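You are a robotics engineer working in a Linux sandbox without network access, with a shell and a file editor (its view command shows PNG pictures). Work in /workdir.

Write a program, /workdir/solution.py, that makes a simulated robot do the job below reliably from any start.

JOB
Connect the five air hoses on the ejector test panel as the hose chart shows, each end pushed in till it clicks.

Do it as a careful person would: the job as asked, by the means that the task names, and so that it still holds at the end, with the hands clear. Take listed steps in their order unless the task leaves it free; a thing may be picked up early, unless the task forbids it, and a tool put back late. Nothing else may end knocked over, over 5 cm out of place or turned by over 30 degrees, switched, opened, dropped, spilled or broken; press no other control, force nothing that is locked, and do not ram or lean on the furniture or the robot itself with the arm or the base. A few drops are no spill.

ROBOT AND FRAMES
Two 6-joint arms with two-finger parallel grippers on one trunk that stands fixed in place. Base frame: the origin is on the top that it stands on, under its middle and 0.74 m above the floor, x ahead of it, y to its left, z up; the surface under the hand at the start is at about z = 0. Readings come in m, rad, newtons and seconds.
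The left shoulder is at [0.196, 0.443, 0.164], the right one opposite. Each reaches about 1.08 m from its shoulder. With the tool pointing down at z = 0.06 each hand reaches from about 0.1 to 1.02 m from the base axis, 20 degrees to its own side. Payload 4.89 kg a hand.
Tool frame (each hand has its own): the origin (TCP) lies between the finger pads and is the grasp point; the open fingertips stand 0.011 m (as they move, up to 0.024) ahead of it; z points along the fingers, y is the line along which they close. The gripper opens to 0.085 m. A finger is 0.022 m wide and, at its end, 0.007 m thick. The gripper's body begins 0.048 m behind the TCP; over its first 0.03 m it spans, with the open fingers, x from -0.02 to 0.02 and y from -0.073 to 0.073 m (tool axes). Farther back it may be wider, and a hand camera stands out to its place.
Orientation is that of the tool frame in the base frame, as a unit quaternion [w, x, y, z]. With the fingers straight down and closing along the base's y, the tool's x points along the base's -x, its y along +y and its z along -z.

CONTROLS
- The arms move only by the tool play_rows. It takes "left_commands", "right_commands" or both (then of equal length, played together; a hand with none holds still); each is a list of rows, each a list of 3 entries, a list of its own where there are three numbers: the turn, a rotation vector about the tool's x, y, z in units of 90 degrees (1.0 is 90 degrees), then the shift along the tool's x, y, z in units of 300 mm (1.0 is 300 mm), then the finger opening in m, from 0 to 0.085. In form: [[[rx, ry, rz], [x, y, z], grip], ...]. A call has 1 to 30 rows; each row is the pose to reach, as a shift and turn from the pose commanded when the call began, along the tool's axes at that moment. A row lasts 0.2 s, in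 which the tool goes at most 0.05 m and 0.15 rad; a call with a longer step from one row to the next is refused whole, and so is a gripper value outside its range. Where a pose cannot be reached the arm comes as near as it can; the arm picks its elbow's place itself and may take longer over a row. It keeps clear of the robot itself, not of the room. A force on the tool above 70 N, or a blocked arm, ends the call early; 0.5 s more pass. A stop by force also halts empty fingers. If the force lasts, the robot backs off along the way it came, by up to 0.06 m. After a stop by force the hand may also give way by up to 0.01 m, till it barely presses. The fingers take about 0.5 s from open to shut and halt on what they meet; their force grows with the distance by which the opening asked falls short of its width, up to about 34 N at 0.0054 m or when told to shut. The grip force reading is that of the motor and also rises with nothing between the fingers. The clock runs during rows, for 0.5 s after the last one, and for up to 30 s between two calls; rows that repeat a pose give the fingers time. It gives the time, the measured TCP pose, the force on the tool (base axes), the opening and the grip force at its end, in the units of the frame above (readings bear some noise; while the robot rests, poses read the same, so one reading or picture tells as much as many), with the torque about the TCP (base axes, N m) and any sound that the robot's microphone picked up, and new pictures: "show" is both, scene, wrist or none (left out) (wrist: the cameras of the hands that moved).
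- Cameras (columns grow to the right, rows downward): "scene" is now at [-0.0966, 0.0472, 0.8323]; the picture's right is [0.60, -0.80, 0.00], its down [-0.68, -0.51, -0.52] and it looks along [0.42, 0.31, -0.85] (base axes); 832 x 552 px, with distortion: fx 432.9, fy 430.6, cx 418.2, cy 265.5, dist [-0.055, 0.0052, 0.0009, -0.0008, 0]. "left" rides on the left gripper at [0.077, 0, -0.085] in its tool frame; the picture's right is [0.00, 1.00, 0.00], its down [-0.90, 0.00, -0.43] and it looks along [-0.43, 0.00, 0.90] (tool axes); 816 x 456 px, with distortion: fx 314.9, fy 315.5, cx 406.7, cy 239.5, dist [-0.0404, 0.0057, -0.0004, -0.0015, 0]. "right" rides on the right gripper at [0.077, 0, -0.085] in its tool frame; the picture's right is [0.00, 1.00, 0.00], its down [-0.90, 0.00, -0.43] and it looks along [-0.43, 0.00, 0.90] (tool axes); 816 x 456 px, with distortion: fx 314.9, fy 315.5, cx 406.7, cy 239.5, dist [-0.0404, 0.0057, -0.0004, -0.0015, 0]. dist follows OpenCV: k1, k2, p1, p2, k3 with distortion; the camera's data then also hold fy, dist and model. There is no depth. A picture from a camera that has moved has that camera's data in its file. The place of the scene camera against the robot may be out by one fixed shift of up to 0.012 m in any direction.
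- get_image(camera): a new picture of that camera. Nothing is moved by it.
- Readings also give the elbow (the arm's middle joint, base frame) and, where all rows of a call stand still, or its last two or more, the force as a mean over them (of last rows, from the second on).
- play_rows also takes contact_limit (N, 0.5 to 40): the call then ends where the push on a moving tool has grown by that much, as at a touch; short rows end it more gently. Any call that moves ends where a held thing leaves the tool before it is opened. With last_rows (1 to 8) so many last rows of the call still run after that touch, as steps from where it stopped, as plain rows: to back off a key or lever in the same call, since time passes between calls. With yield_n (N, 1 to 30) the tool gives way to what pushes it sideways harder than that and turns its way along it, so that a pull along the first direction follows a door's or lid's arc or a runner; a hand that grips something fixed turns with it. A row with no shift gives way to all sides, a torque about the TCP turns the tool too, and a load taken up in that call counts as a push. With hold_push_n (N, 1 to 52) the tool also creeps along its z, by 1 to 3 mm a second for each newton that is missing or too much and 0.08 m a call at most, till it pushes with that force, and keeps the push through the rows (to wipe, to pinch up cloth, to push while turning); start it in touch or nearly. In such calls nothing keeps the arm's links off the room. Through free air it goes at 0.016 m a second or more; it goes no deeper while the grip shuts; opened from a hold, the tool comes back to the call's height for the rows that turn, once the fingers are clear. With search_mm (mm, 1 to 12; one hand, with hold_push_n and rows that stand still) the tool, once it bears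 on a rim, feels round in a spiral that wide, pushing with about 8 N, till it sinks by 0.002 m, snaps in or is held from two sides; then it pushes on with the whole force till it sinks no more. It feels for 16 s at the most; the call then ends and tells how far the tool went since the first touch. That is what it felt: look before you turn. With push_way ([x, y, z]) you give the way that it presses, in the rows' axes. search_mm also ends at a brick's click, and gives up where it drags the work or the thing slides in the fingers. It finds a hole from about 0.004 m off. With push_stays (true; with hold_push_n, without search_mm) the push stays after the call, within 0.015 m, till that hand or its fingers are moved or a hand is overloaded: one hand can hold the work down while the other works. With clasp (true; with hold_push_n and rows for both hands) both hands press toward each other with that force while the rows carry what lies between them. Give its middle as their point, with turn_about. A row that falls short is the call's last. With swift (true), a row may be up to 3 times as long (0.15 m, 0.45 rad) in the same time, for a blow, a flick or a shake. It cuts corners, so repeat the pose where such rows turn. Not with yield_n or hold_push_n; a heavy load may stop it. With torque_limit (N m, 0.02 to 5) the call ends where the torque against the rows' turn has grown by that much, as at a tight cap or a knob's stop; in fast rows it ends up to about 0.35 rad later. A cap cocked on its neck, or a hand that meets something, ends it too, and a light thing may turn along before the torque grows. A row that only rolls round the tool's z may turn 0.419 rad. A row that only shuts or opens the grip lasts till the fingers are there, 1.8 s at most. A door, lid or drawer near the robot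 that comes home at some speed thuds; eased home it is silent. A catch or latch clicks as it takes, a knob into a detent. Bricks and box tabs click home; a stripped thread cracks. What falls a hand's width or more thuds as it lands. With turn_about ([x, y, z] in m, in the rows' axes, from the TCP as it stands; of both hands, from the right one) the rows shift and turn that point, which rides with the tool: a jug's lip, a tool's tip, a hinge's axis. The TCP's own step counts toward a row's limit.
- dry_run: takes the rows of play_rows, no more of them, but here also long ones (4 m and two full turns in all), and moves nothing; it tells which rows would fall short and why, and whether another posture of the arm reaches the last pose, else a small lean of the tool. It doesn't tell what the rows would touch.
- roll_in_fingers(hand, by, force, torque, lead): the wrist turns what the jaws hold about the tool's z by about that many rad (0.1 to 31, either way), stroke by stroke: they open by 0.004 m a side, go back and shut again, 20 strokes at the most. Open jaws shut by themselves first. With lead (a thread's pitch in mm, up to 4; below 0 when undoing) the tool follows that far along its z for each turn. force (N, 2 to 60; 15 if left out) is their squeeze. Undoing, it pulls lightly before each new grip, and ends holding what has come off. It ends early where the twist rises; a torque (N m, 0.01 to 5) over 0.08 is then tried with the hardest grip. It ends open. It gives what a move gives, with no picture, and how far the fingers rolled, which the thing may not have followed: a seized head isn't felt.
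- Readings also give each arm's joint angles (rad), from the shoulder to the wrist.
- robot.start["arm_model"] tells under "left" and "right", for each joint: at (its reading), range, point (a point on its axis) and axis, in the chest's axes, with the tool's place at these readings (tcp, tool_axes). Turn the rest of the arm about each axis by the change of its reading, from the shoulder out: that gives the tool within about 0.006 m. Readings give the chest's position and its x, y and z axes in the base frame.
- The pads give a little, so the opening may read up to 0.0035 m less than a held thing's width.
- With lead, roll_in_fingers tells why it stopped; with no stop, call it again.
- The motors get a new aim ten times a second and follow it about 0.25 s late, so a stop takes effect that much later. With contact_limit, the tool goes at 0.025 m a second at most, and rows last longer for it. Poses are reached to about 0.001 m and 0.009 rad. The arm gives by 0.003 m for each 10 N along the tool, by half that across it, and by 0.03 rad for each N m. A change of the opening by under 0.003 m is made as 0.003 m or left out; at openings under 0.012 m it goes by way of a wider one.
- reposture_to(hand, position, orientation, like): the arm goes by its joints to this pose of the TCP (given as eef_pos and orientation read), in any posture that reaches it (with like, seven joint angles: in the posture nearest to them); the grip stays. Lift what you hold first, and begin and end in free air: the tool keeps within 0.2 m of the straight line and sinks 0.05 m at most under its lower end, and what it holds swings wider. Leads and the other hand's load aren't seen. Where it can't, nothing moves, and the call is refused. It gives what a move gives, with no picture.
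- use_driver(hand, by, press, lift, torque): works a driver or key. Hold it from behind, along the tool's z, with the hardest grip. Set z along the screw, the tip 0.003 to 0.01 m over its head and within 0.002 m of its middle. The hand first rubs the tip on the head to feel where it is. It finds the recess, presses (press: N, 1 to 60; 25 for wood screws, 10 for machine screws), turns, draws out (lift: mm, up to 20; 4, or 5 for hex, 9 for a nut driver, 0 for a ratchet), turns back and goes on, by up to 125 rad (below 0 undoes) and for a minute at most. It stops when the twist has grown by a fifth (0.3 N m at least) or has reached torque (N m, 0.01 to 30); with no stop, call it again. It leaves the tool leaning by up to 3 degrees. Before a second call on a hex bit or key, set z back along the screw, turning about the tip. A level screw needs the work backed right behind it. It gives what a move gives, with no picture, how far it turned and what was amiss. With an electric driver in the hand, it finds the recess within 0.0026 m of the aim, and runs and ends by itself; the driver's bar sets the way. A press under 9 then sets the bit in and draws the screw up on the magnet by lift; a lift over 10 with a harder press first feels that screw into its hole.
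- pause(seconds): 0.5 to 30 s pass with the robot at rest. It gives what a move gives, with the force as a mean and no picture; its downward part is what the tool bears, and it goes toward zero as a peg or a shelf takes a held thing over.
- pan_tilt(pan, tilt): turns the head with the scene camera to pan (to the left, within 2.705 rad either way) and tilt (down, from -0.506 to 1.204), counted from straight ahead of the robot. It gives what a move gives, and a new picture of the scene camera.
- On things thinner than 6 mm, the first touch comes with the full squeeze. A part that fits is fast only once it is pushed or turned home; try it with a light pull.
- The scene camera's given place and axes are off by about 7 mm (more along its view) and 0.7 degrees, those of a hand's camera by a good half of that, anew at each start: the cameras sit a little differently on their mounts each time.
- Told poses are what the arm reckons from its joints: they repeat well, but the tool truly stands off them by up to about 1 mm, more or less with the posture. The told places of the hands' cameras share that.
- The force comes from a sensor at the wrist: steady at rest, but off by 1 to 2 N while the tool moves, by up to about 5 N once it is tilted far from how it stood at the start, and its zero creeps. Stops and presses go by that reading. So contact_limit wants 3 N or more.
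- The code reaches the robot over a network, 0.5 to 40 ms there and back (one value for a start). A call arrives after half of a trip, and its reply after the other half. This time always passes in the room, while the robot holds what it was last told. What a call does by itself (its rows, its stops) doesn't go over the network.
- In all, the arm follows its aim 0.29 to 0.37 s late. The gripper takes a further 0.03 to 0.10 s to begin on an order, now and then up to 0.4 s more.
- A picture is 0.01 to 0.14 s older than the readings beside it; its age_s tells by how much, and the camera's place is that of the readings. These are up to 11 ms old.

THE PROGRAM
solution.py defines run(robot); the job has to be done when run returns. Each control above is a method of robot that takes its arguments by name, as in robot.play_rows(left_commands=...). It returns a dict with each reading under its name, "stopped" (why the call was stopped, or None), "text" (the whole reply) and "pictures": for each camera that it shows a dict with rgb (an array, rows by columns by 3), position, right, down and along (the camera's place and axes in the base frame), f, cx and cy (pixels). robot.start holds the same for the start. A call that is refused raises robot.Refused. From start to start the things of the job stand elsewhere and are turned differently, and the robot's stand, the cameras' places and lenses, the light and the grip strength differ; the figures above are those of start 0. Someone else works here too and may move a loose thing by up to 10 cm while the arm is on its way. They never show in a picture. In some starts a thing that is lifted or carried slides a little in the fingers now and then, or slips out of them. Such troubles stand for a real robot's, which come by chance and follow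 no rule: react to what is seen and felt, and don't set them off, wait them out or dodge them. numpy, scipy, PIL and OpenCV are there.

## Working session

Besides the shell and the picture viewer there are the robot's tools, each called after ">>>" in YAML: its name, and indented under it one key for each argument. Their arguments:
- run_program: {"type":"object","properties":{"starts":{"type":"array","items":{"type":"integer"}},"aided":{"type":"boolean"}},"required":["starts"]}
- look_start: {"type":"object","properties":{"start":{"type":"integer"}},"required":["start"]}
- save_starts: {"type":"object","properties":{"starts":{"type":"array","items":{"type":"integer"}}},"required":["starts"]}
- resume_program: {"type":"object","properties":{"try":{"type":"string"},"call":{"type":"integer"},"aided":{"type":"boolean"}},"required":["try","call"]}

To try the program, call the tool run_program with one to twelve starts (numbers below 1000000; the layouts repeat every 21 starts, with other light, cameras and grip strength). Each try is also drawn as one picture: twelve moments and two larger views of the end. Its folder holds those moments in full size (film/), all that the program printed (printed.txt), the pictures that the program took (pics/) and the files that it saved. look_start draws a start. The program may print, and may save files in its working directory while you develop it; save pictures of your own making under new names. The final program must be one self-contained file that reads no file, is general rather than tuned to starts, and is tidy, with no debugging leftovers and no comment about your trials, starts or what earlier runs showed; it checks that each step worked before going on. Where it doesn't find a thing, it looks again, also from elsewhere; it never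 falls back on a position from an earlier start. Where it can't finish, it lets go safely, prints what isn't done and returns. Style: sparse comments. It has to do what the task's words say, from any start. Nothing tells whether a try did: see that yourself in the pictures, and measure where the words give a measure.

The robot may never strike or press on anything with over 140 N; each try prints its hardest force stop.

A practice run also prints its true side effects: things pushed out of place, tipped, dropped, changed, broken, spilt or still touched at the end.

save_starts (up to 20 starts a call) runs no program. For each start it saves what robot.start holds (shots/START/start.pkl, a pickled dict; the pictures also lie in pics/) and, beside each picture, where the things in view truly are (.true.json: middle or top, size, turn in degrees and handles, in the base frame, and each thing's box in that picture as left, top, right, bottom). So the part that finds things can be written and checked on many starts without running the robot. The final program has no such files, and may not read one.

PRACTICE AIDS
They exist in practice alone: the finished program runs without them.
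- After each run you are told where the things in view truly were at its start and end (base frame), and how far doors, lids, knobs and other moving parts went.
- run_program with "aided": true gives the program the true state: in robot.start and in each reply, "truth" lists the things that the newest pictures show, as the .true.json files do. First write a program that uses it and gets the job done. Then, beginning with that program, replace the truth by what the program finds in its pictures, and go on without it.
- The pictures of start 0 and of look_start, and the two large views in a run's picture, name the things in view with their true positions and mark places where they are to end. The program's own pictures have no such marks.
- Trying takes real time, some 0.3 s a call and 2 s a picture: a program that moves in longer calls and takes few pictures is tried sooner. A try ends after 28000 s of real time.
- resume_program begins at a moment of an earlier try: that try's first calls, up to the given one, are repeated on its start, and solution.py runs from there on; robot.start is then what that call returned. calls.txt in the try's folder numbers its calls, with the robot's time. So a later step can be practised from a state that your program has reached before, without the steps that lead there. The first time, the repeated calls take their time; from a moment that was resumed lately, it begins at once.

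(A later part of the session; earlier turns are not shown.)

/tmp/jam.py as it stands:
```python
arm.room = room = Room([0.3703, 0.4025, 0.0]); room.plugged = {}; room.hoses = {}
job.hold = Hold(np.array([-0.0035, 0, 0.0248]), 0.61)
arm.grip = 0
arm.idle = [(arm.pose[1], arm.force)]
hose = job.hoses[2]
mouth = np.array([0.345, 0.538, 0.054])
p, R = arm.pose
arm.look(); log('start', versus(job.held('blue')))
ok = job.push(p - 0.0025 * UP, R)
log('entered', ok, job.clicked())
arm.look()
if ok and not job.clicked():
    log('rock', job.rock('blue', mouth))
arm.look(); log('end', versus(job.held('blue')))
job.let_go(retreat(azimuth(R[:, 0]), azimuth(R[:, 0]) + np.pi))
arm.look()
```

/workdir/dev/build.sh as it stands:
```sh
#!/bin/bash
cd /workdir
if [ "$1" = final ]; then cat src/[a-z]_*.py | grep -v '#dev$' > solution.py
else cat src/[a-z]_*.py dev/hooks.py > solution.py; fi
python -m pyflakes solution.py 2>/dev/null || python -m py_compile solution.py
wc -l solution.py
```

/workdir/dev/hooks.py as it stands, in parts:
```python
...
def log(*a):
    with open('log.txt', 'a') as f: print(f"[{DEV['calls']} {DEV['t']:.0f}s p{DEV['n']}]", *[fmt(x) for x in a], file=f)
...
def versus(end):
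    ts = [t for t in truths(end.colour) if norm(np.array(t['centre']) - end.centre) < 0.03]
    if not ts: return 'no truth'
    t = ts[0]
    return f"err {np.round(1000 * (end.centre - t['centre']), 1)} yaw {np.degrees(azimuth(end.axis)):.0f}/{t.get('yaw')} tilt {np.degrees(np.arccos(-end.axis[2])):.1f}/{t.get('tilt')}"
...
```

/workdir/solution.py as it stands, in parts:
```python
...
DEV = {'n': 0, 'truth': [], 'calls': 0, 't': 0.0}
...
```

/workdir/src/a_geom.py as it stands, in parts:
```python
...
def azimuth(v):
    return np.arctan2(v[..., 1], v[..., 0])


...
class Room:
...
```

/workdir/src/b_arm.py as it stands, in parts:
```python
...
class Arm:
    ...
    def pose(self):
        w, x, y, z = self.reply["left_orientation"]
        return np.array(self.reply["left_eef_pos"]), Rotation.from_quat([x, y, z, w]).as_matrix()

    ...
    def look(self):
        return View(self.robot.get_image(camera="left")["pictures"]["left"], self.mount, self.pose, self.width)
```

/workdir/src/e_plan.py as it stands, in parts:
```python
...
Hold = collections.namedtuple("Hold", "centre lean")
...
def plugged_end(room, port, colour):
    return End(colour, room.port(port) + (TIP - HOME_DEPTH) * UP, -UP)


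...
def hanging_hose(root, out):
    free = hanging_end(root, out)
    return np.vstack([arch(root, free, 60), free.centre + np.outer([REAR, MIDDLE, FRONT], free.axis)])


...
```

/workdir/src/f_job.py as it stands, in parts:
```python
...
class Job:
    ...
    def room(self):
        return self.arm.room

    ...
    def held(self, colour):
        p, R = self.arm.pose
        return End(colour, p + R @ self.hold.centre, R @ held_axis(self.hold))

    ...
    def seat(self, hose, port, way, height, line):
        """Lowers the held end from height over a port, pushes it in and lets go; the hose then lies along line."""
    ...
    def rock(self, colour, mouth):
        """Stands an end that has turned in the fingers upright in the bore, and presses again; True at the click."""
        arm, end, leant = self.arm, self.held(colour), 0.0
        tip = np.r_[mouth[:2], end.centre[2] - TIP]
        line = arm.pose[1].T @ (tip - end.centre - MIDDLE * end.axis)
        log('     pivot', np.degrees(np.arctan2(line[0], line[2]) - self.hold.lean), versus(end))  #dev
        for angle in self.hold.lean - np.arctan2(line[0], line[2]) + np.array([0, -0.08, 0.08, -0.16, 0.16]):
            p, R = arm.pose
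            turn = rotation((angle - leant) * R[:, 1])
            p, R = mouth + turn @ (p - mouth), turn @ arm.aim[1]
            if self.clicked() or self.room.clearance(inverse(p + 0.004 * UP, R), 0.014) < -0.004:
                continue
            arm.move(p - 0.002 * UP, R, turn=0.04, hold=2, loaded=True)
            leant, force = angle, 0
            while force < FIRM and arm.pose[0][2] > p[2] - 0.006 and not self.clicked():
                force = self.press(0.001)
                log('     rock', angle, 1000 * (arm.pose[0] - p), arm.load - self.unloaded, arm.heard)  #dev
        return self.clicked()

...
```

>>> resume_program:
  try: "046_start1003"
  call: 377
  aided: true

```text
start 1003: the program ran to its end; ended at 732 s after 14 calls; force stops 0; side effects: hose yellow two b is still touched; picture: runs/056_start1003/film.png
truly, at the start (base frame, m): black hose middle [0.468, 0.693, 0.004]; black hose end middle [0.334, 0.688, 0.007], turned -88.0 degrees; black hose end middle [0.601, 0.712, 0.007], turned -81.0 degrees; blue hose middle [0.27, 0.645, 0.004]; blue hose end middle [0.142, 0.684, 0.007], turned -104.0 degrees; blue hose end middle [0.4, 0.609, 0.007], turned -109.0 degrees; yellow hose middle [0.398, 0.707, 0.004]; yellow hose end middle [0.265, 0.691, 0.006], turned -84.0 degrees; yellow hose end middle [0.529, 0.736, 0.006], turned -77.0 degrees; blue hose middle [0.325, 0.101, 0.004]; blue hose end middle [0.196, 0.065, 0.006], turned -73.0 degrees; blue hose end middle [0.453, 0.144, 0.006], turned -73.0 degrees; yellow hose middle [0.378, 0.187, 0.004]; yellow hose end middle [0.248, 0.155, 0.007], turned -75.0 degrees; yellow hose end middle [0.507, 0.225, 0.007], turned -75.0 degrees; yellow cloth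 middle [0.344, -0.187, 0.021], its own corners [[0.382, -0.146, 0.055], [0.292, -0.112, 0.03], [0.294, -0.246, 0.005], [0.382, -0.28, 0.014]], 29% lying open
truly, at the end (base frame, m): black hose middle [0.468, 0.693, 0.004]; black hose end middle [0.601, 0.712, 0.007], turned -81.0 degrees; blue hose middle [0.337, 0.322, 0.136]; blue hose end middle [0.345, 0.267, 0.063], turned -74.0 degrees; blue hose end middle [0.32, 0.378, 0.069], turned 40.0 degrees; yellow hose middle [0.27, 0.321, 0.137]; yellow hose end middle [0.27, 0.379, 0.07], turned 151.0 degrees; yellow hose end middle [0.275, 0.268, 0.063], turned -142.0 degrees; blue hose middle [0.394, 0.45, 0.044]; blue hose end middle [0.33, 0.564, 0.051], turned -147.0 degrees; blue hose end middle [0.452, 0.335, 0.009], turned -150.0 degrees; yellow hose middle [0.275, 0.483, 0.136]; yellow hose end middle [0.27, 0.426, 0.07], turned 59.0 degrees; yellow hose end middle [0.275, 0.538, 0.063], turned -3.0 degrees; yellow cloth middle [0.344, -0.187, 0.021], its own corners [[0.382, -0.146, 0.055], [0.292, -0.112, 0.03], [0.294, -0.246, 0.005], [0.382, -0.28, 0.014]], 29% lying open; hose chart middle [0.642, 0.402, 0.133], turned -90.0 degrees
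```

```bash
cd /workdir; cut -c1-170 runs/056_start1003/log.txt; cat runs/056_start1003/printed.txt
```

```text
[1 0s p1] start err [ 0.2 -1.2 -1.6] yaw -62/-150.0 tilt 0.6/16
[3 718s p1]      push [-0.1  0.2  1.5] [ 0.33 -0.2   0.21] set()
[4 719s p1]      push [-0.3  0.6 -0.6] [ 0.39 -0.18  0.93] set()
[5 720s p1]      push [-0.4  0.6 -0.6] [ 0.39 -0.98  4.22] set()
[6 722s p1]      push [-0.4  0.7 -0.6] [ 0.14 -1.94  7.76] set()
[7 723s p1]      push [-0.4  0.8 -0.7] [-0.38 -3.52 14.6 ] set()
[7 723s p1] entered False False
[9 723s p3] end err [ 0.8 -0.5 -1.6] yaw -70/-150.0 tilt 1.0/16
```

```bash
cd /workdir; sed -i 's/^if ok and not job.clicked():/if not job.clicked():/' /tmp/jam.py; python dev/resume.py 047_start1003 30 /tmp/jam.py; sed -n 365,400p runs/046_start1003/calls.txt | cut -c1-150; for r in 052 053 054 055; do echo == $r; head -12 runs/${r}_start1003/log.txt | cut -c1-150; done
```

```text
1945 solution.py
365 689.2 s play_rows
366 695.6 s play_rows
367 701.1 s play_rows
368 703.7 s play_rows
369 703.8 s get_image
370 706.5 s play_rows
371 706.5 s get_image
372 710.0 s play_rows
373 710.0 s get_image
374 712.5 s play_rows
375 712.5 s get_image
376 714.1 s play_rows
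377 715.4 s play_rows
378 716.6 s play_rows
379 717.8 s play_rows
380 719.0 s play_rows
381 720.2 s play_rows
382 721.4 s play_rows
383 722.6 s play_rows
384 723.4 s play_rows
385 724.6 s play_rows
386 725.8 s play_rows
387 727.0 s play_rows
388 728.3 s play_rows
389 729.5 s play_rows
390 730.7 s play_rows
391 731.9 s play_rows
392 733.1 s play_rows
393 734.3 s play_rows
394 735.5 s play_rows
395 736.7 s play_rows
396 737.9 s play_rows
397 739.1 s play_rows
398 740.4 s play_rows
399 741.8 s play_rows
400 743.0 s play_rows
== 052
== 053
== 054
== 055head: cannot open 'runs/052_start1003/log.txt' for reading: No such file or directory
head: cannot open 'runs/053_start1003/log.txt' for reading: No such file or directory
head: cannot open 'runs/054_start1003/log.txt' for reading: No such file or directory
head: cannot open 'runs/055_start1003/log.txt' for reading: No such file or directory
```

>>> resume_program:
  try: "046_start1003"
  call: 377
  aided: true

```text
start 1003: the program ran to its end; ended at 773 s after 44 calls; force stops 0; side effects: none; picture: runs/057_start1003/film.png
truly, at the start (base frame, m): black hose middle [0.468, 0.693, 0.004]; black hose end middle [0.334, 0.688, 0.007], turned -88.0 degrees; black hose end middle [0.601, 0.712, 0.007], turned -81.0 degrees; blue hose middle [0.27, 0.645, 0.004]; blue hose end middle [0.142, 0.684, 0.007], turned -104.0 degrees; blue hose end middle [0.4, 0.609, 0.007], turned -109.0 degrees; yellow hose middle [0.398, 0.707, 0.004]; yellow hose end middle [0.265, 0.691, 0.006], turned -84.0 degrees; yellow hose end middle [0.529, 0.736, 0.006], turned -77.0 degrees; blue hose middle [0.325, 0.101, 0.004]; blue hose end middle [0.196, 0.065, 0.006], turned -73.0 degrees; blue hose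 end middle [0.453, 0.144, 0.006], turned -73.0 degrees; yellow hose middle [0.378, 0.187, 0.004]; yellow hose end middle [0.248, 0.155, 0.007], turned -75.0 degrees; yellow hose end middle [0.507, 0.225, 0.007], turned -75.0 degrees; yellow cloth middle [0.344, -0.187, 0.021], its own corners [[0.382, -0.146, 0.055], [0.292, -0.112, 0.03], [0.294, -0.246, 0.005], [0.382, -0.28, 0.014]], 29% lying open
truly, at the end (base frame, m): black hose middle [0.468, 0.693, 0.004]; black hose end middle [0.601, 0.712, 0.007], turned -81.0 degrees; blue hose middle [0.337, 0.322, 0.136]; blue hose end middle [0.345, 0.267, 0.063], turned -74.0 degrees; blue hose end middle [0.32, 0.378, 0.069], turned 40.0 degrees; yellow hose middle [0.271, 0.321, 0.137]; yellow hose end middle [0.27, 0.379, 0.07], turned 151.0 degrees; yellow hose end middle [0.275, 0.267, 0.063], turned -142.0 degrees; blue hose middle [0.421, 0.426, 0.046]; blue hose end middle [0.351, 0.535, 0.062], turned -142.0 degrees; blue hose end middle [0.484, 0.313, 0.009], turned -152.0 degrees; yellow hose middle [0.273, 0.481, 0.137]; yellow hose end middle [0.27, 0.426, 0.07], turned 59.0 degrees; yellow hose end middle [0.275, 0.537, 0.063], turned -4.0 degrees; yellow cloth middle [0.344, -0.187, 0.021], its own corners [[0.382, -0.146, 0.055], [0.292, -0.112, 0.03], [0.294, -0.246, 0.005], [0.382, -0.28, 0.014]], 29% lying open; hose chart middle [0.642, 0.402, 0.133], turned -90.0 degrees
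```

```bash
cd /workdir; cut -c1-170 runs/057_start1003/log.txt
```

```text
[1 0s p1] start err [ 0.2 -1.2 -1.6] yaw -62/-150.0 tilt 0.6/16
[3 718s p1]      push [-0.1  0.2  1.5] [ 0.33 -0.2   0.21] set()
[4 719s p1]      push [-0.3  0.6 -0.6] [ 0.4  -0.18  0.96] set()
[5 720s p1]      push [-0.4  0.6 -0.6] [ 0.4  -0.99  4.22] set()
[6 722s p1]      push [-0.4  0.7 -0.6] [ 0.15 -1.92  7.8 ] set()
[7 723s p1]      push [-0.4  0.8 -0.7] [-0.39 -3.55 14.74] set()
[7 723s p1] entered False False
[8 723s p2]      pivot 3.0035 err [ 0.8 -0.5 -1.6] yaw -70/-150.0 tilt 1.0/16
[10 725s p2]      rock -0.0524 [-0.1454 -0.2548  0.2078] [ 0.0493 -3.569  15.2514] set()
[11 727s p2]      rock -0.0524 [ 0.4546 -0.1548  0.2078] [-1.3706 -3.4191 17.9213] set()
[12 728s p2]      rock -0.0524 [ 0.2546 -0.2548  0.2078] [ 1.3093 -2.769  18.6915] set()
[13 729s p2]      rock -0.0524 [ 0.6546 -0.9548 -0.4922] [ 1.5393 -3.4289 21.8416] set()
[14 730s p2]      rock -0.0524 [ 1.7546 -2.0548 -1.2922] [ 2.1993 -4.3189 22.4416] set()
[16 733s p2]      rock -0.1324 [-0.0716 -0.028   0.4419] [ 0.2464 -2.9246 16.2877] set()
[17 734s p2]      rock -0.1324 [ 0.0284 -0.028   0.4419] [ 0.2864 -2.9046 16.3277] set()
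[18 735s p2]      rock -0.1324 [ 0.5284 -0.928  -0.4581] [ 1.5463 -2.6644 20.268 ] set()
[19 736s p2]      rock -0.1324 [ 0.7284 -1.128  -0.6581] [ 2.7962 -3.5142 22.0782] set()
[21 740s p2]      rock 0.0276 [-0.0487  0.3329 -0.5739] [ 0.1199 -2.1099  9.5002] set()
[22 741s p2]      rock 0.0276 [-0.1487  0.2329 -0.6739] [ 2.2899 -1.2899 12.7802] set()
[23 742s p2]      rock 0.0276 [ 0.5513 -0.3671 -1.2739] [ 1.1099 -2.4699 14.1302] set()
[24 743s p2]      rock 0.0276 [ 0.6513 -0.7671 -1.7739] [ 2.3699 -2.5999 16.3002] set()
[25 745s p2]      rock 0.0276 [ 1.7513 -1.2671 -2.8739] [ 2.1999 -2.8999 16.5901] set()
[26 746s p2]      rock 0.0276 [ 1.7513 -1.7671 -3.3739] [ 2.6699 -3.6399 19.0701] set()
[27 747s p2]      rock 0.0276 [ 2.2513 -2.5671 -4.6739] [ 3.6499 -3.9299 17.9801] set()
[28 748s p2]      rock 0.0276 [ 3.0513 -3.2671 -6.2739] [ 4.6599 -3.7899 15.9001] set()
[30 752s p2]      rock -0.2124 [0.3069 0.0185 0.4631] [ 0.5514 -3.7769 17.0186] set()
[31 753s p2]      rock -0.2124 [0.3069 0.0185 0.4631] [ 2.6612 -2.5967 20.8888] set()
[32 754s p2]      rock -0.2124 [0.3069 0.0185 0.3631] [ 0.2313 -1.5868 24.3287] set()
[34 758s p2]      rock 0.1076 [-0.1427  0.7774 -0.6786] [ 0.7278 -2.7467  9.9546] set()
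[35 759s p2]      rock 0.1076 [-0.1427  0.6774 -0.6786] [-0.1723 -0.1166 12.2549] set()
[36 760s p2]      rock 0.1076 [-0.0427  0.7774 -0.7786] [-2.1622 -2.1266 16.4148] set()
[37 762s p2]      rock 0.1076 [-0.0427  0.6774 -0.7786] [-0.5122 -1.1767 19.2246] set()
[38 763s p2]      rock 0.1076 [-0.0427  0.7774 -0.7786] [-0.5221 -1.7968 22.2146] set()
[38 763s p2] rock False
[39 763s p3] end err [ 0.1 -0.8 -4.7] yaw 134/-146.0 tilt 5.7/58
```

```bash
cd /workdir; cat > /tmp/jam.py <<'EOF'
arm.room = room = Room([0.3703, 0.4025, 0.0]); room.plugged = {}; room.hoses = {}
job.hold = Hold(np.array([-0.0035, 0, 0.0248]), 0.61)
arm.grip = 0
arm.idle = [(arm.pose[1], arm.force)]
hose = job.hoses[2]
way = azimuth(arm.pose[1][:, 0])
arm.look(); log('start', versus(job.held('blue')))
try:
    job.seat(hose, 'LEFT OUT', way, 0.03, hanging_hose(plugged_end(room, 'LEFT OUT', 'blue'), way + np.pi))
except Setback as e:
    log('SETBACK', e)
arm.look(); log('end', versus(job.held('blue')))
EOF
python dev/resume.py 047_start1003 30 /tmp/jam.py
```

```text
1945 solution.py
```

>>> resume_program:
  try: "046_start1003"
  call: 377
  aided: true

```text
start 1003: the program ran to its end; ended at 795 s after 64 calls; force stops 0; side effects: hose yellow two b is still touched; picture: runs/058_start1003/film.png
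truly, at the start (base frame, m): black hose middle [0.468, 0.693, 0.004]; black hose end middle [0.334, 0.688, 0.007], turned -88.0 degrees; black hose end middle [0.601, 0.712, 0.007], turned -81.0 degrees; blue hose middle [0.27, 0.645, 0.004]; blue hose end middle [0.142, 0.684, 0.007], turned -104.0 degrees; blue hose end middle [0.4, 0.609, 0.007], turned -109.0 degrees; yellow hose middle [0.398, 0.707, 0.004]; yellow hose end middle [0.265, 0.691, 0.006], turned -84.0 degrees; yellow hose end middle [0.529, 0.736, 0.006], turned -77.0 degrees; blue hose middle [0.325, 0.101, 0.004]; blue hose end middle [0.196, 0.065, 0.006], turned -73.0 degrees; blue hose end middle [0.453, 0.144, 0.006], turned -73.0 degrees; yellow hose middle [0.378, 0.187, 0.004]; yellow hose end middle [0.248, 0.155, 0.007], turned -75.0 degrees; yellow hose end middle [0.507, 0.225, 0.007], turned -75.0 degrees; yellow cloth middle [0.344, -0.187, 0.021], its own corners [[0.382, -0.146, 0.055], [0.292, -0.112, 0.03], [0.294, -0.246, 0.005], [0.382, -0.28, 0.014]], 29% lying open
truly, at the end (base frame, m): black hose end middle [0.334, 0.688, 0.007], turned -88.0 degrees; black hose end middle [0.601, 0.712, 0.007], turned -81.0 degrees; blue hose middle [0.337, 0.322, 0.136]; blue hose end middle [0.345, 0.267, 0.063], turned -74.0 degrees; blue hose end middle [0.32, 0.378, 0.069], turned 40.0 degrees; yellow hose middle [0.271, 0.321, 0.137]; yellow hose end middle [0.27, 0.379, 0.07], turned 151.0 degrees; yellow hose end middle [0.275, 0.267, 0.063], turned -142.0 degrees; blue hose middle [0.38, 0.462, 0.096]; blue hose end middle [0.346, 0.537, 0.064], turned -150.0 degrees; blue hose end middle [0.424, 0.38, 0.016], turned -161.0 degrees; yellow hose middle [0.277, 0.484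, 0.136]; yellow hose end middle [0.271, 0.426, 0.07], turned 58.0 degrees; yellow hose end middle [0.275, 0.538, 0.063], turned -4.0 degrees; yellow cloth middle [0.344, -0.187, 0.021], its own corners [[0.382, -0.146, 0.055], [0.292, -0.112, 0.03], [0.294, -0.246, 0.005], [0.382, -0.28, 0.014]], 29% lying open; hose chart middle [0.642, 0.402, 0.133], turned -90.0 degrees
the blue end clicked in LEFT OUT
```

```bash
cd /workdir; cut -c1-170 runs/058_start1003/log.txt | tail -42
```

```text
[11 726s p3]      push [ 0.5434 -0.2421 -1.1251] [ 0.21 -0.5   3.13] set()
[12 728s p3]      push [ 0.5434 -0.1421 -1.2251] [-0.21 -1.69  7.58] set()
[13 729s p3]      push [ 0.3434 -0.2421 -1.2251] [ 1.61 -0.92 10.66] set()
[14 730s p3]     peck -0.0022 0.0000
[18 734s p3]      push [ 0.4187 -0.0658  1.3749] [ 0.03 -0.18  0.48] set()
[19 736s p3]      push [ 0.2187 -0.0658  0.3749] [ 0.2  -0.09  0.1 ] set()
[20 737s p3]      push [ 0.2187  0.1342 -0.9251] [ 0.05 -0.45  2.31] set()
[21 738s p3]      push [ 0.1187  0.1342 -1.0251] [ 0.1  -1.06  4.41] set()
[22 739s p3]      push [ 0.1187  0.2342 -1.0251] [-0.52   -2.37   11.3099] set()
[23 740s p3]     peck 0.0022 0.0000
[27 745s p3]      push [-0.9318  0.1816  1.2749] [0.12 0.08 0.07] set()
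[28 746s p3]      push [-0.7318  0.1816  0.0749] [0.02 0.28 0.1 ] set()
[29 747s p3]      push [-0.8318  0.1816 -0.9251] [0.24 0.54 0.48] set()
[30 748s p3]      push [-0.4318  0.7816 -1.2251] [ 0.19 -0.59  7.46] set()
[31 750s p3]      push [-0.4318  0.8816 -1.3251] [-0.41 -1.97 11.4 ] set()
[32 751s p3]      push [ 0.0682  0.5816 -1.6251] [-1.74 -1.91 14.22] set()
[33 752s p3]     peck -0.0044 0.0000
[36 756s p3]      push [ 0.1939 -0.0894  1.2749] [-0.18 -0.04  0.56] set()
[37 757s p3]      push [-0.0061  0.0106  0.1749] [-0.06 -0.15  0.76] set()
[38 758s p3]      push [ 0.0939  0.1106 -0.7251] [0.06 0.07 0.85] set()
[39 759s p3]      push [-0.1061  0.1106 -2.3251] [ 0.02 -1.05  3.69] set()
[40 760s p3]      push [-0.1061  0.0106 -2.3251] [-0.04 -1.26  5.07] set()
[41 762s p3]      push [-0.1061 -0.5894 -3.1251] [ 0.99 -2.36  9.05] set()
[42 763s p3]      push [ 0.6939 -1.4894 -3.8251] [ 0.75   -3.83   11.2399] set()
[43 764s p3]      push [ 0.6939 -1.4894 -3.8251] [-0.25   -2.88   12.5099] set()
[44 765s p3]      push [ 0.5939 -1.5894 -4.0251] [-0.7  -0.34 14.87] set()
[45 766s p3]      push [ 0.3939 -1.5894 -4.5251] [ 1.21 -1.6  18.08] set()
[46 768s p3]      push [ 0.9939 -2.3894 -5.1251] [ 0.69 -1.93 20.91] set()
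[47 769s p3]      push [ 1.1939 -2.6894 -5.4251] [ 2.32 -3.13 22.28] set()
[47 769s p3]      pivot 18.1504 err [  4.7  -7.2 -24.6] yaw -23/-150.0 tilt 0.8/17
[49 773s p3]      rock -0.3168 [ 0.7835 -0.6895 -0.9934] [ 0.0516 -1.4721 12.1196] set()
[50 774s p3]      rock -0.3168 [ 0.7835 -0.6895 -1.1934] [-0.2284 -1.7821 13.8896] set()
[51 775s p3]      rock -0.3168 [ 0.7835 -0.3895 -1.5934] [-0.5289 -1.6714 17.4706] set()
[52 776s p3]      rock -0.3168 [ 0.6835 -0.4895 -1.6934] [ 1.8712 -0.1315 18.1404] set()
[53 778s p3]      rock -0.3168 [ 0.7835 -0.3895 -2.0934] [-1.8092 -0.021  22.1212] set()
[55 780s p3]      rock -0.3968 [-0.0928 -0.3353 -0.0696] [-0.3281 -0.6775 14.3003] set()
[56 781s p3]      rock -0.3968 [-0.1928 -0.1353 -0.7696] [-0.2984 -0.707  15.9411] set()
[57 783s p3]      rock -0.3968 [-0.1928 -0.1353 -1.1696] [-1.8084 -0.417  18.7811] set()
[58 784s p3]      rock -0.3968 [-0.2928  0.0647 -3.2696] [-0.3083 -0.3771 13.8709] set()
[59 785s p3]       !! None (heard: snap) [0.3318 0.5531 0.0727] F [-1.03  0.3  18.44] M [-0.07 -0.02  0.  ]
[59 785s p3]      rock -0.3968 [-0.2928  0.1647 -3.5696] [-0.4088 -0.7164 17.7119] {'snap'}
[64 795s p4] end no truth
```

View /workdir/runs/058_start1003/film.png

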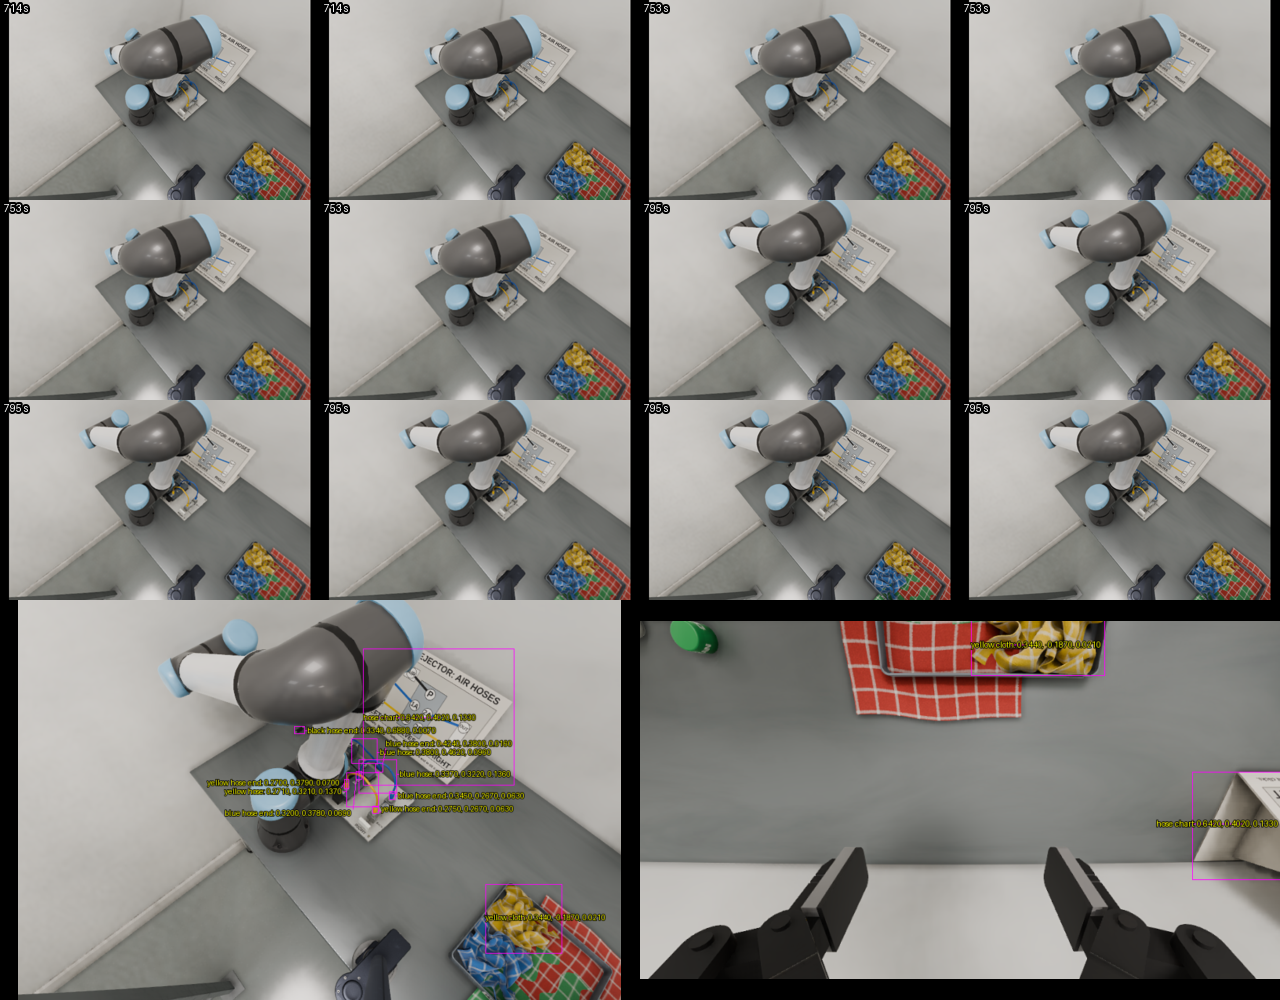

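```bash
cd /workdir; sed -i 's/arm.pose\[0\]\[2\] > p\[2\] - 0.006 and not self.clicked()/arm.pose[0][2] > p[2] - 0.005 and not self.clicked()/' src/f_job.py
cat > dev/force1.py <<'EOF'

_seat, _second, _replug = Job.seat, Job.second_end, Job.replug
def seat(self, *a):
    global FIRM
    DEV['seat'] = DEV.get('seat', 0) + 1
    FIRM = 12.0 if DEV['seat'] in (1, 3) or DEV.pop('weak', False) else 22.0
    if FIRM < 20: log('FORCED weak')
    return _seat(self, *a)
def second(self, hose, first):
    DEV['sec'] = DEV.get('sec', 0) + 1
    if DEV['sec'] == 3:
        self.snags[hose] = 2; DEV['weak'] = True; log('FORCED replug'); return
    _second(self, hose, first)
    if DEV['sec'] == 5:
        self.arm.heard.add('pop'); log('FORCED pop')
Job.seat, Job.second_end = seat, second
EOF
dev/build.sh; cat dev/force1.py >> solution.py
```

```text
1945 solution.py
```

>>> run_program:
  starts: [1003,1009]
  aided: true

```text
start 1003: the program ran to its end; ended at 2001 s after 1025 calls; force stops 0; side effects: none; picture: runs/059_start1003/film.png
truly, at the start (base frame, m): black hose middle [0.468, 0.693, 0.004]; black hose end middle [0.334, 0.688, 0.007], turned -88.0 degrees; black hose end middle [0.601, 0.712, 0.007], turned -81.0 degrees; blue hose middle [0.27, 0.645, 0.004]; blue hose end middle [0.142, 0.684, 0.007], turned -104.0 degrees; blue hose end middle [0.4, 0.609, 0.007], turned -109.0 degrees; yellow hose middle [0.398, 0.707, 0.004]; yellow hose end middle [0.265, 0.691, 0.006], turned -84.0 degrees; yellow hose end middle [0.529, 0.736, 0.006], turned -77.0 degrees; blue hose middle [0.325, 0.101, 0.004]; blue hose end middle [0.196, 0.065, 0.006], turned -73.0 degrees; blue hose end middle [0.453, 0.144, 0.006], turned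 -73.0 degrees; yellow hose middle [0.378, 0.187, 0.004]; yellow hose end middle [0.248, 0.155, 0.007], turned -75.0 degrees; yellow hose end middle [0.507, 0.225, 0.007], turned -75.0 degrees; yellow cloth middle [0.344, -0.187, 0.021], its own corners [[0.382, -0.146, 0.055], [0.292, -0.112, 0.03], [0.294, -0.246, 0.005], [0.382, -0.28, 0.014]], 29% lying open
truly, at the end (base frame, m): black hose middle [0.382, 0.44, 0.144]; black hose end middle [0.37, 0.402, 0.07], turned 111.0 degrees; black hose end middle [0.392, 0.488, 0.073], turned -33.0 degrees; blue hose middle [0.336, 0.321, 0.137]; blue hose end middle [0.344, 0.267, 0.064], turned -73.0 degrees; blue hose end middle [0.32, 0.378, 0.069], turned 28.0 degrees; yellow hose middle [0.28, 0.318, 0.136]; yellow hose end middle [0.274, 0.268, 0.063], turned 178.0 degrees; yellow hose end middle [0.271, 0.378, 0.069], turned 17.0 degrees; blue hose middle [0.333, 0.481, 0.136]; blue hose end middle [0.344, 0.537, 0.063], turned -4.0 degrees; blue hose end middle [0.321, 0.426, 0.07], turned -141.0 degrees; yellow hose middle [0.267, 0.486, 0.136]; yellow hose end middle [0.275, 0.538, 0.063], turned 127.0 degrees; yellow hose end middle [0.27, 0.426, 0.07], turned -147.0 degrees; yellow cloth middle [0.344, -0.187, 0.021], its own corners [[0.382, -0.146, 0.055], [0.292, -0.112, 0.03], [0.294, -0.246, 0.005], [0.382, -0.28, 0.014]], 29% lying open
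the yellow end did not click in 2B
the yellow end clicked in RIGHT BACK
the yellow end did not click in 2B
the yellow end clicked in 2B
the yellow end clicked in 1B
the yellow end did not click in LEFT BACK
the yellow end clicked in LEFT BACK
the free end of the hose in LEFT BACK cannot be brought to 1B
the yellow end clicked in 1B
the yellow end clicked in LEFT BACK
the yellow end clicked in RIGHT BACK
the blue end clicked in RIGHT OUT
the blue end clicked in 2A
the blue end clicked in LEFT OUT
the blue end clicked in 1A
the black end clicked in AIR
the black end clicked in P
all five hoses are connected

start 1009: the program ran to its end; ended at 1762 s after 888 calls; force stops 0; side effects: none; picture: runs/059_start1009/film.png
truly, at the start (base frame, m): black hose middle [0.263, 0.656, 0.005]; black hose end middle [0.379, 0.723, 0.008], turned 120.0 degrees; blue hose middle [0.267, 0.654, 0.007]; blue hose end middle [0.386, 0.59, 0.006], turned -117.0 degrees; yellow hose middle [0.343, 0.68, 0.009]; yellow hose end middle [0.214, 0.716, 0.007], turned -110.0 degrees; yellow hose end middle [0.475, 0.655, 0.006], turned -101.0 degrees; blue hose middle [0.499, 0.121, 0.004]; blue hose end middle [0.365, 0.121, 0.006], turned -89.0 degrees; blue hose end middle [0.633, 0.129, 0.006], turned -88.0 degrees; yellow hose middle [0.29, 0.132, 0.004]; yellow hose end middle [0.165, 0.18, 0.007], turned -109.0 degrees; yellow hose end middle [0.417, 0.089, 0.007], turned -109.0 degrees; hose chart middle [0.642, 0.402, 0.133], turned -90.0 degrees; yellow cloth middle [0.344, -0.187, 0.021], its own corners [[0.382, -0.146, 0.055], [0.292, -0.112, 0.03], [0.294, -0.246, 0.005], [0.382, -0.28, 0.014]], 29% lying open
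truly, at the end (base frame, m): black hose middle [0.385, 0.445, 0.144]; black hose end middle [0.393, 0.488, 0.073], turned -76.0 degrees; black hose end middle [0.37, 0.402, 0.069], turned 123.0 degrees; blue hose middle [0.323, 0.328, 0.134]; blue hose end middle [0.344, 0.268, 0.064], turned 103.0 degrees; blue hose end middle [0.321, 0.378, 0.069], turned 9.0 degrees; yellow hose middle [0.281, 0.324, 0.136]; yellow hose end middle [0.275, 0.268, 0.063], turned -34.0 degrees; yellow hose end middle [0.27, 0.379, 0.07], turned 79.0 degrees; blue hose middle [0.332, 0.483, 0.137]; blue hose end middle [0.32, 0.426, 0.069], turned 56.0 degrees; blue hose end middle [0.345, 0.537, 0.063], turned -50.0 degrees; yellow hose middle [0.267, 0.483, 0.137]; yellow hose end middle [0.275, 0.537, 0.063], turned 112.0 degrees; yellow hose end middle [0.271, 0.427, 0.07], turned -75.0 degrees; yellow cloth middle [0.344, -0.187, 0.021], its own corners [[0.382, -0.146, 0.055], [0.292, -0.112, 0.03], [0.294, -0.246, 0.005], [0.382, -0.28, 0.014]], 29% lying open
the yellow end did not click in 2B
the yellow end clicked in 2B
the yellow end did not click in RIGHT BACK
the yellow end clicked in RIGHT BACK
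the yellow end clicked in 1B
the yellow end did not click in LEFT BACK
the yellow end clicked in 1B
the yellow end clicked in LEFT BACK
the blue end clicked in RIGHT OUT
the blue end clicked in 2A
the blue end clicked in RIGHT OUT
the blue end clicked in 1A
the blue end clicked in LEFT OUT
the black end clicked in AIR
the black end clicked in P
all five hoses are connected
```

```bash
cd /workdir; dev/build.sh; for r in 059_start1003 059_start1009; do grep -E "SETBACK|DONE|FORCED|pivot|pop" runs/$r/log.txt | cut -c1-150; done
```

```text
1945 solution.py
[42 92s p17] FORCED weak
[56 111s p19]      pivot 0.4618 err [ -0.1  -0.1 -24.2] yaw -122/152.0 tilt 0.4/1
[63 119s p19] SETBACK the yellow end did not click in 2B
[197 418s p43] FORCED weak
[213 437s p45]      pivot -1.1087 err [  1.7  -0.4 -23.9] yaw -150/11.0 tilt 0.4/2
[229 459s p45] SETBACK the yellow end did not click in 2B
[355 703s p73] FORCED replug
[368 725s p77]       !! None (heard: pop) [0.2824 0.4258 0.1083] F [ 0.81  0.79 -1.14] M [-0.09  0.18  0.04]
[368 725s p77]     draw 0.0120 [-0.0944  0.5487 -0.3817] 0.0128 {'pop', 'snap'}
[380 757s p81] FORCED weak
[394 776s p83]      pivot -0.8773 err [  0.2  -0.8 -24.4] yaw 125/-15.0 tilt 0.4/2
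[420 838s p83] SETBACK the yellow end did not click in LEFT BACK
[489 983s p102] SETBACK the free end of the hose in LEFT BACK cannot be brought to 1B
[512 1022s p110]       !! None (heard: pop) [0.2859 0.5311 0.1028] F [ 0.7   0.66 -2.31] M [-0.03  0.21  0.05]
[512 1022s p110]     draw 0.0120 [-0.4255  0.0924 -1.2232] 0.0128 {'pop'}
[630 1262s p138] FORCED pop
[660 1314s p150]       !! None (heard: pop) [0.2866 0.2751 0.1038] F [ 0.98  0.49 -0.78] M [-0.06  0.19 -0.03]
[660 1314s p150]     draw 0.0120 [-0.7426 -0.0747 -0.7063] 0.0128 {'pop'}
[1024 2001s p235] DONE 10 setbacks 4
[41 100s p16] FORCED weak
[54 119s p18]      pivot 1.7741 err [ -1.2   0.  -20.2] yaw -150/42.0 tilt 0.5/4
[66 134s p18] SETBACK the yellow end did not click in 2B
[171 378s p37] FORCED weak
[186 396s p39]      pivot -0.6371 err [ -1.2  -0.7 -24.1] yaw 46/-44.0 tilt 0.8/1
[203 421s p39] SETBACK the yellow end did not click in RIGHT BACK
[323 661s p67] FORCED replug
[336 684s p71]       !! None (heard: pop) [0.2841 0.4267 0.109 ] F [ 1.72 -0.02 -0.64] M [-0.02  0.24 -0.02]
[336 684s p71]     draw 0.0120 [ 0.3611  0.0962 -0.7628] 0.0127 {'snap', 'pop'}
[348 718s p75] FORCED weak
[361 736s p77]      pivot 3.4514 err [ -1.4   0.3 -21.5] yaw 76/-13.0 tilt 0.4/7
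[387 801s p77] SETBACK the yellow end did not click in LEFT BACK
[612 1250s p130] FORCED pop
[640 1299s p142]       !! None (heard: pop) [0.3525 0.2557 0.1028] F [-0.06 -0.27 -2.02] M [ 0.2   0.11 -0.03]
[640 1299s p142]     draw 0.0120 [-0.4229 -0.0933 -0.6873] 0.0127 {'pop'}
[887 1762s p201] DONE 10 setbacks 3
```

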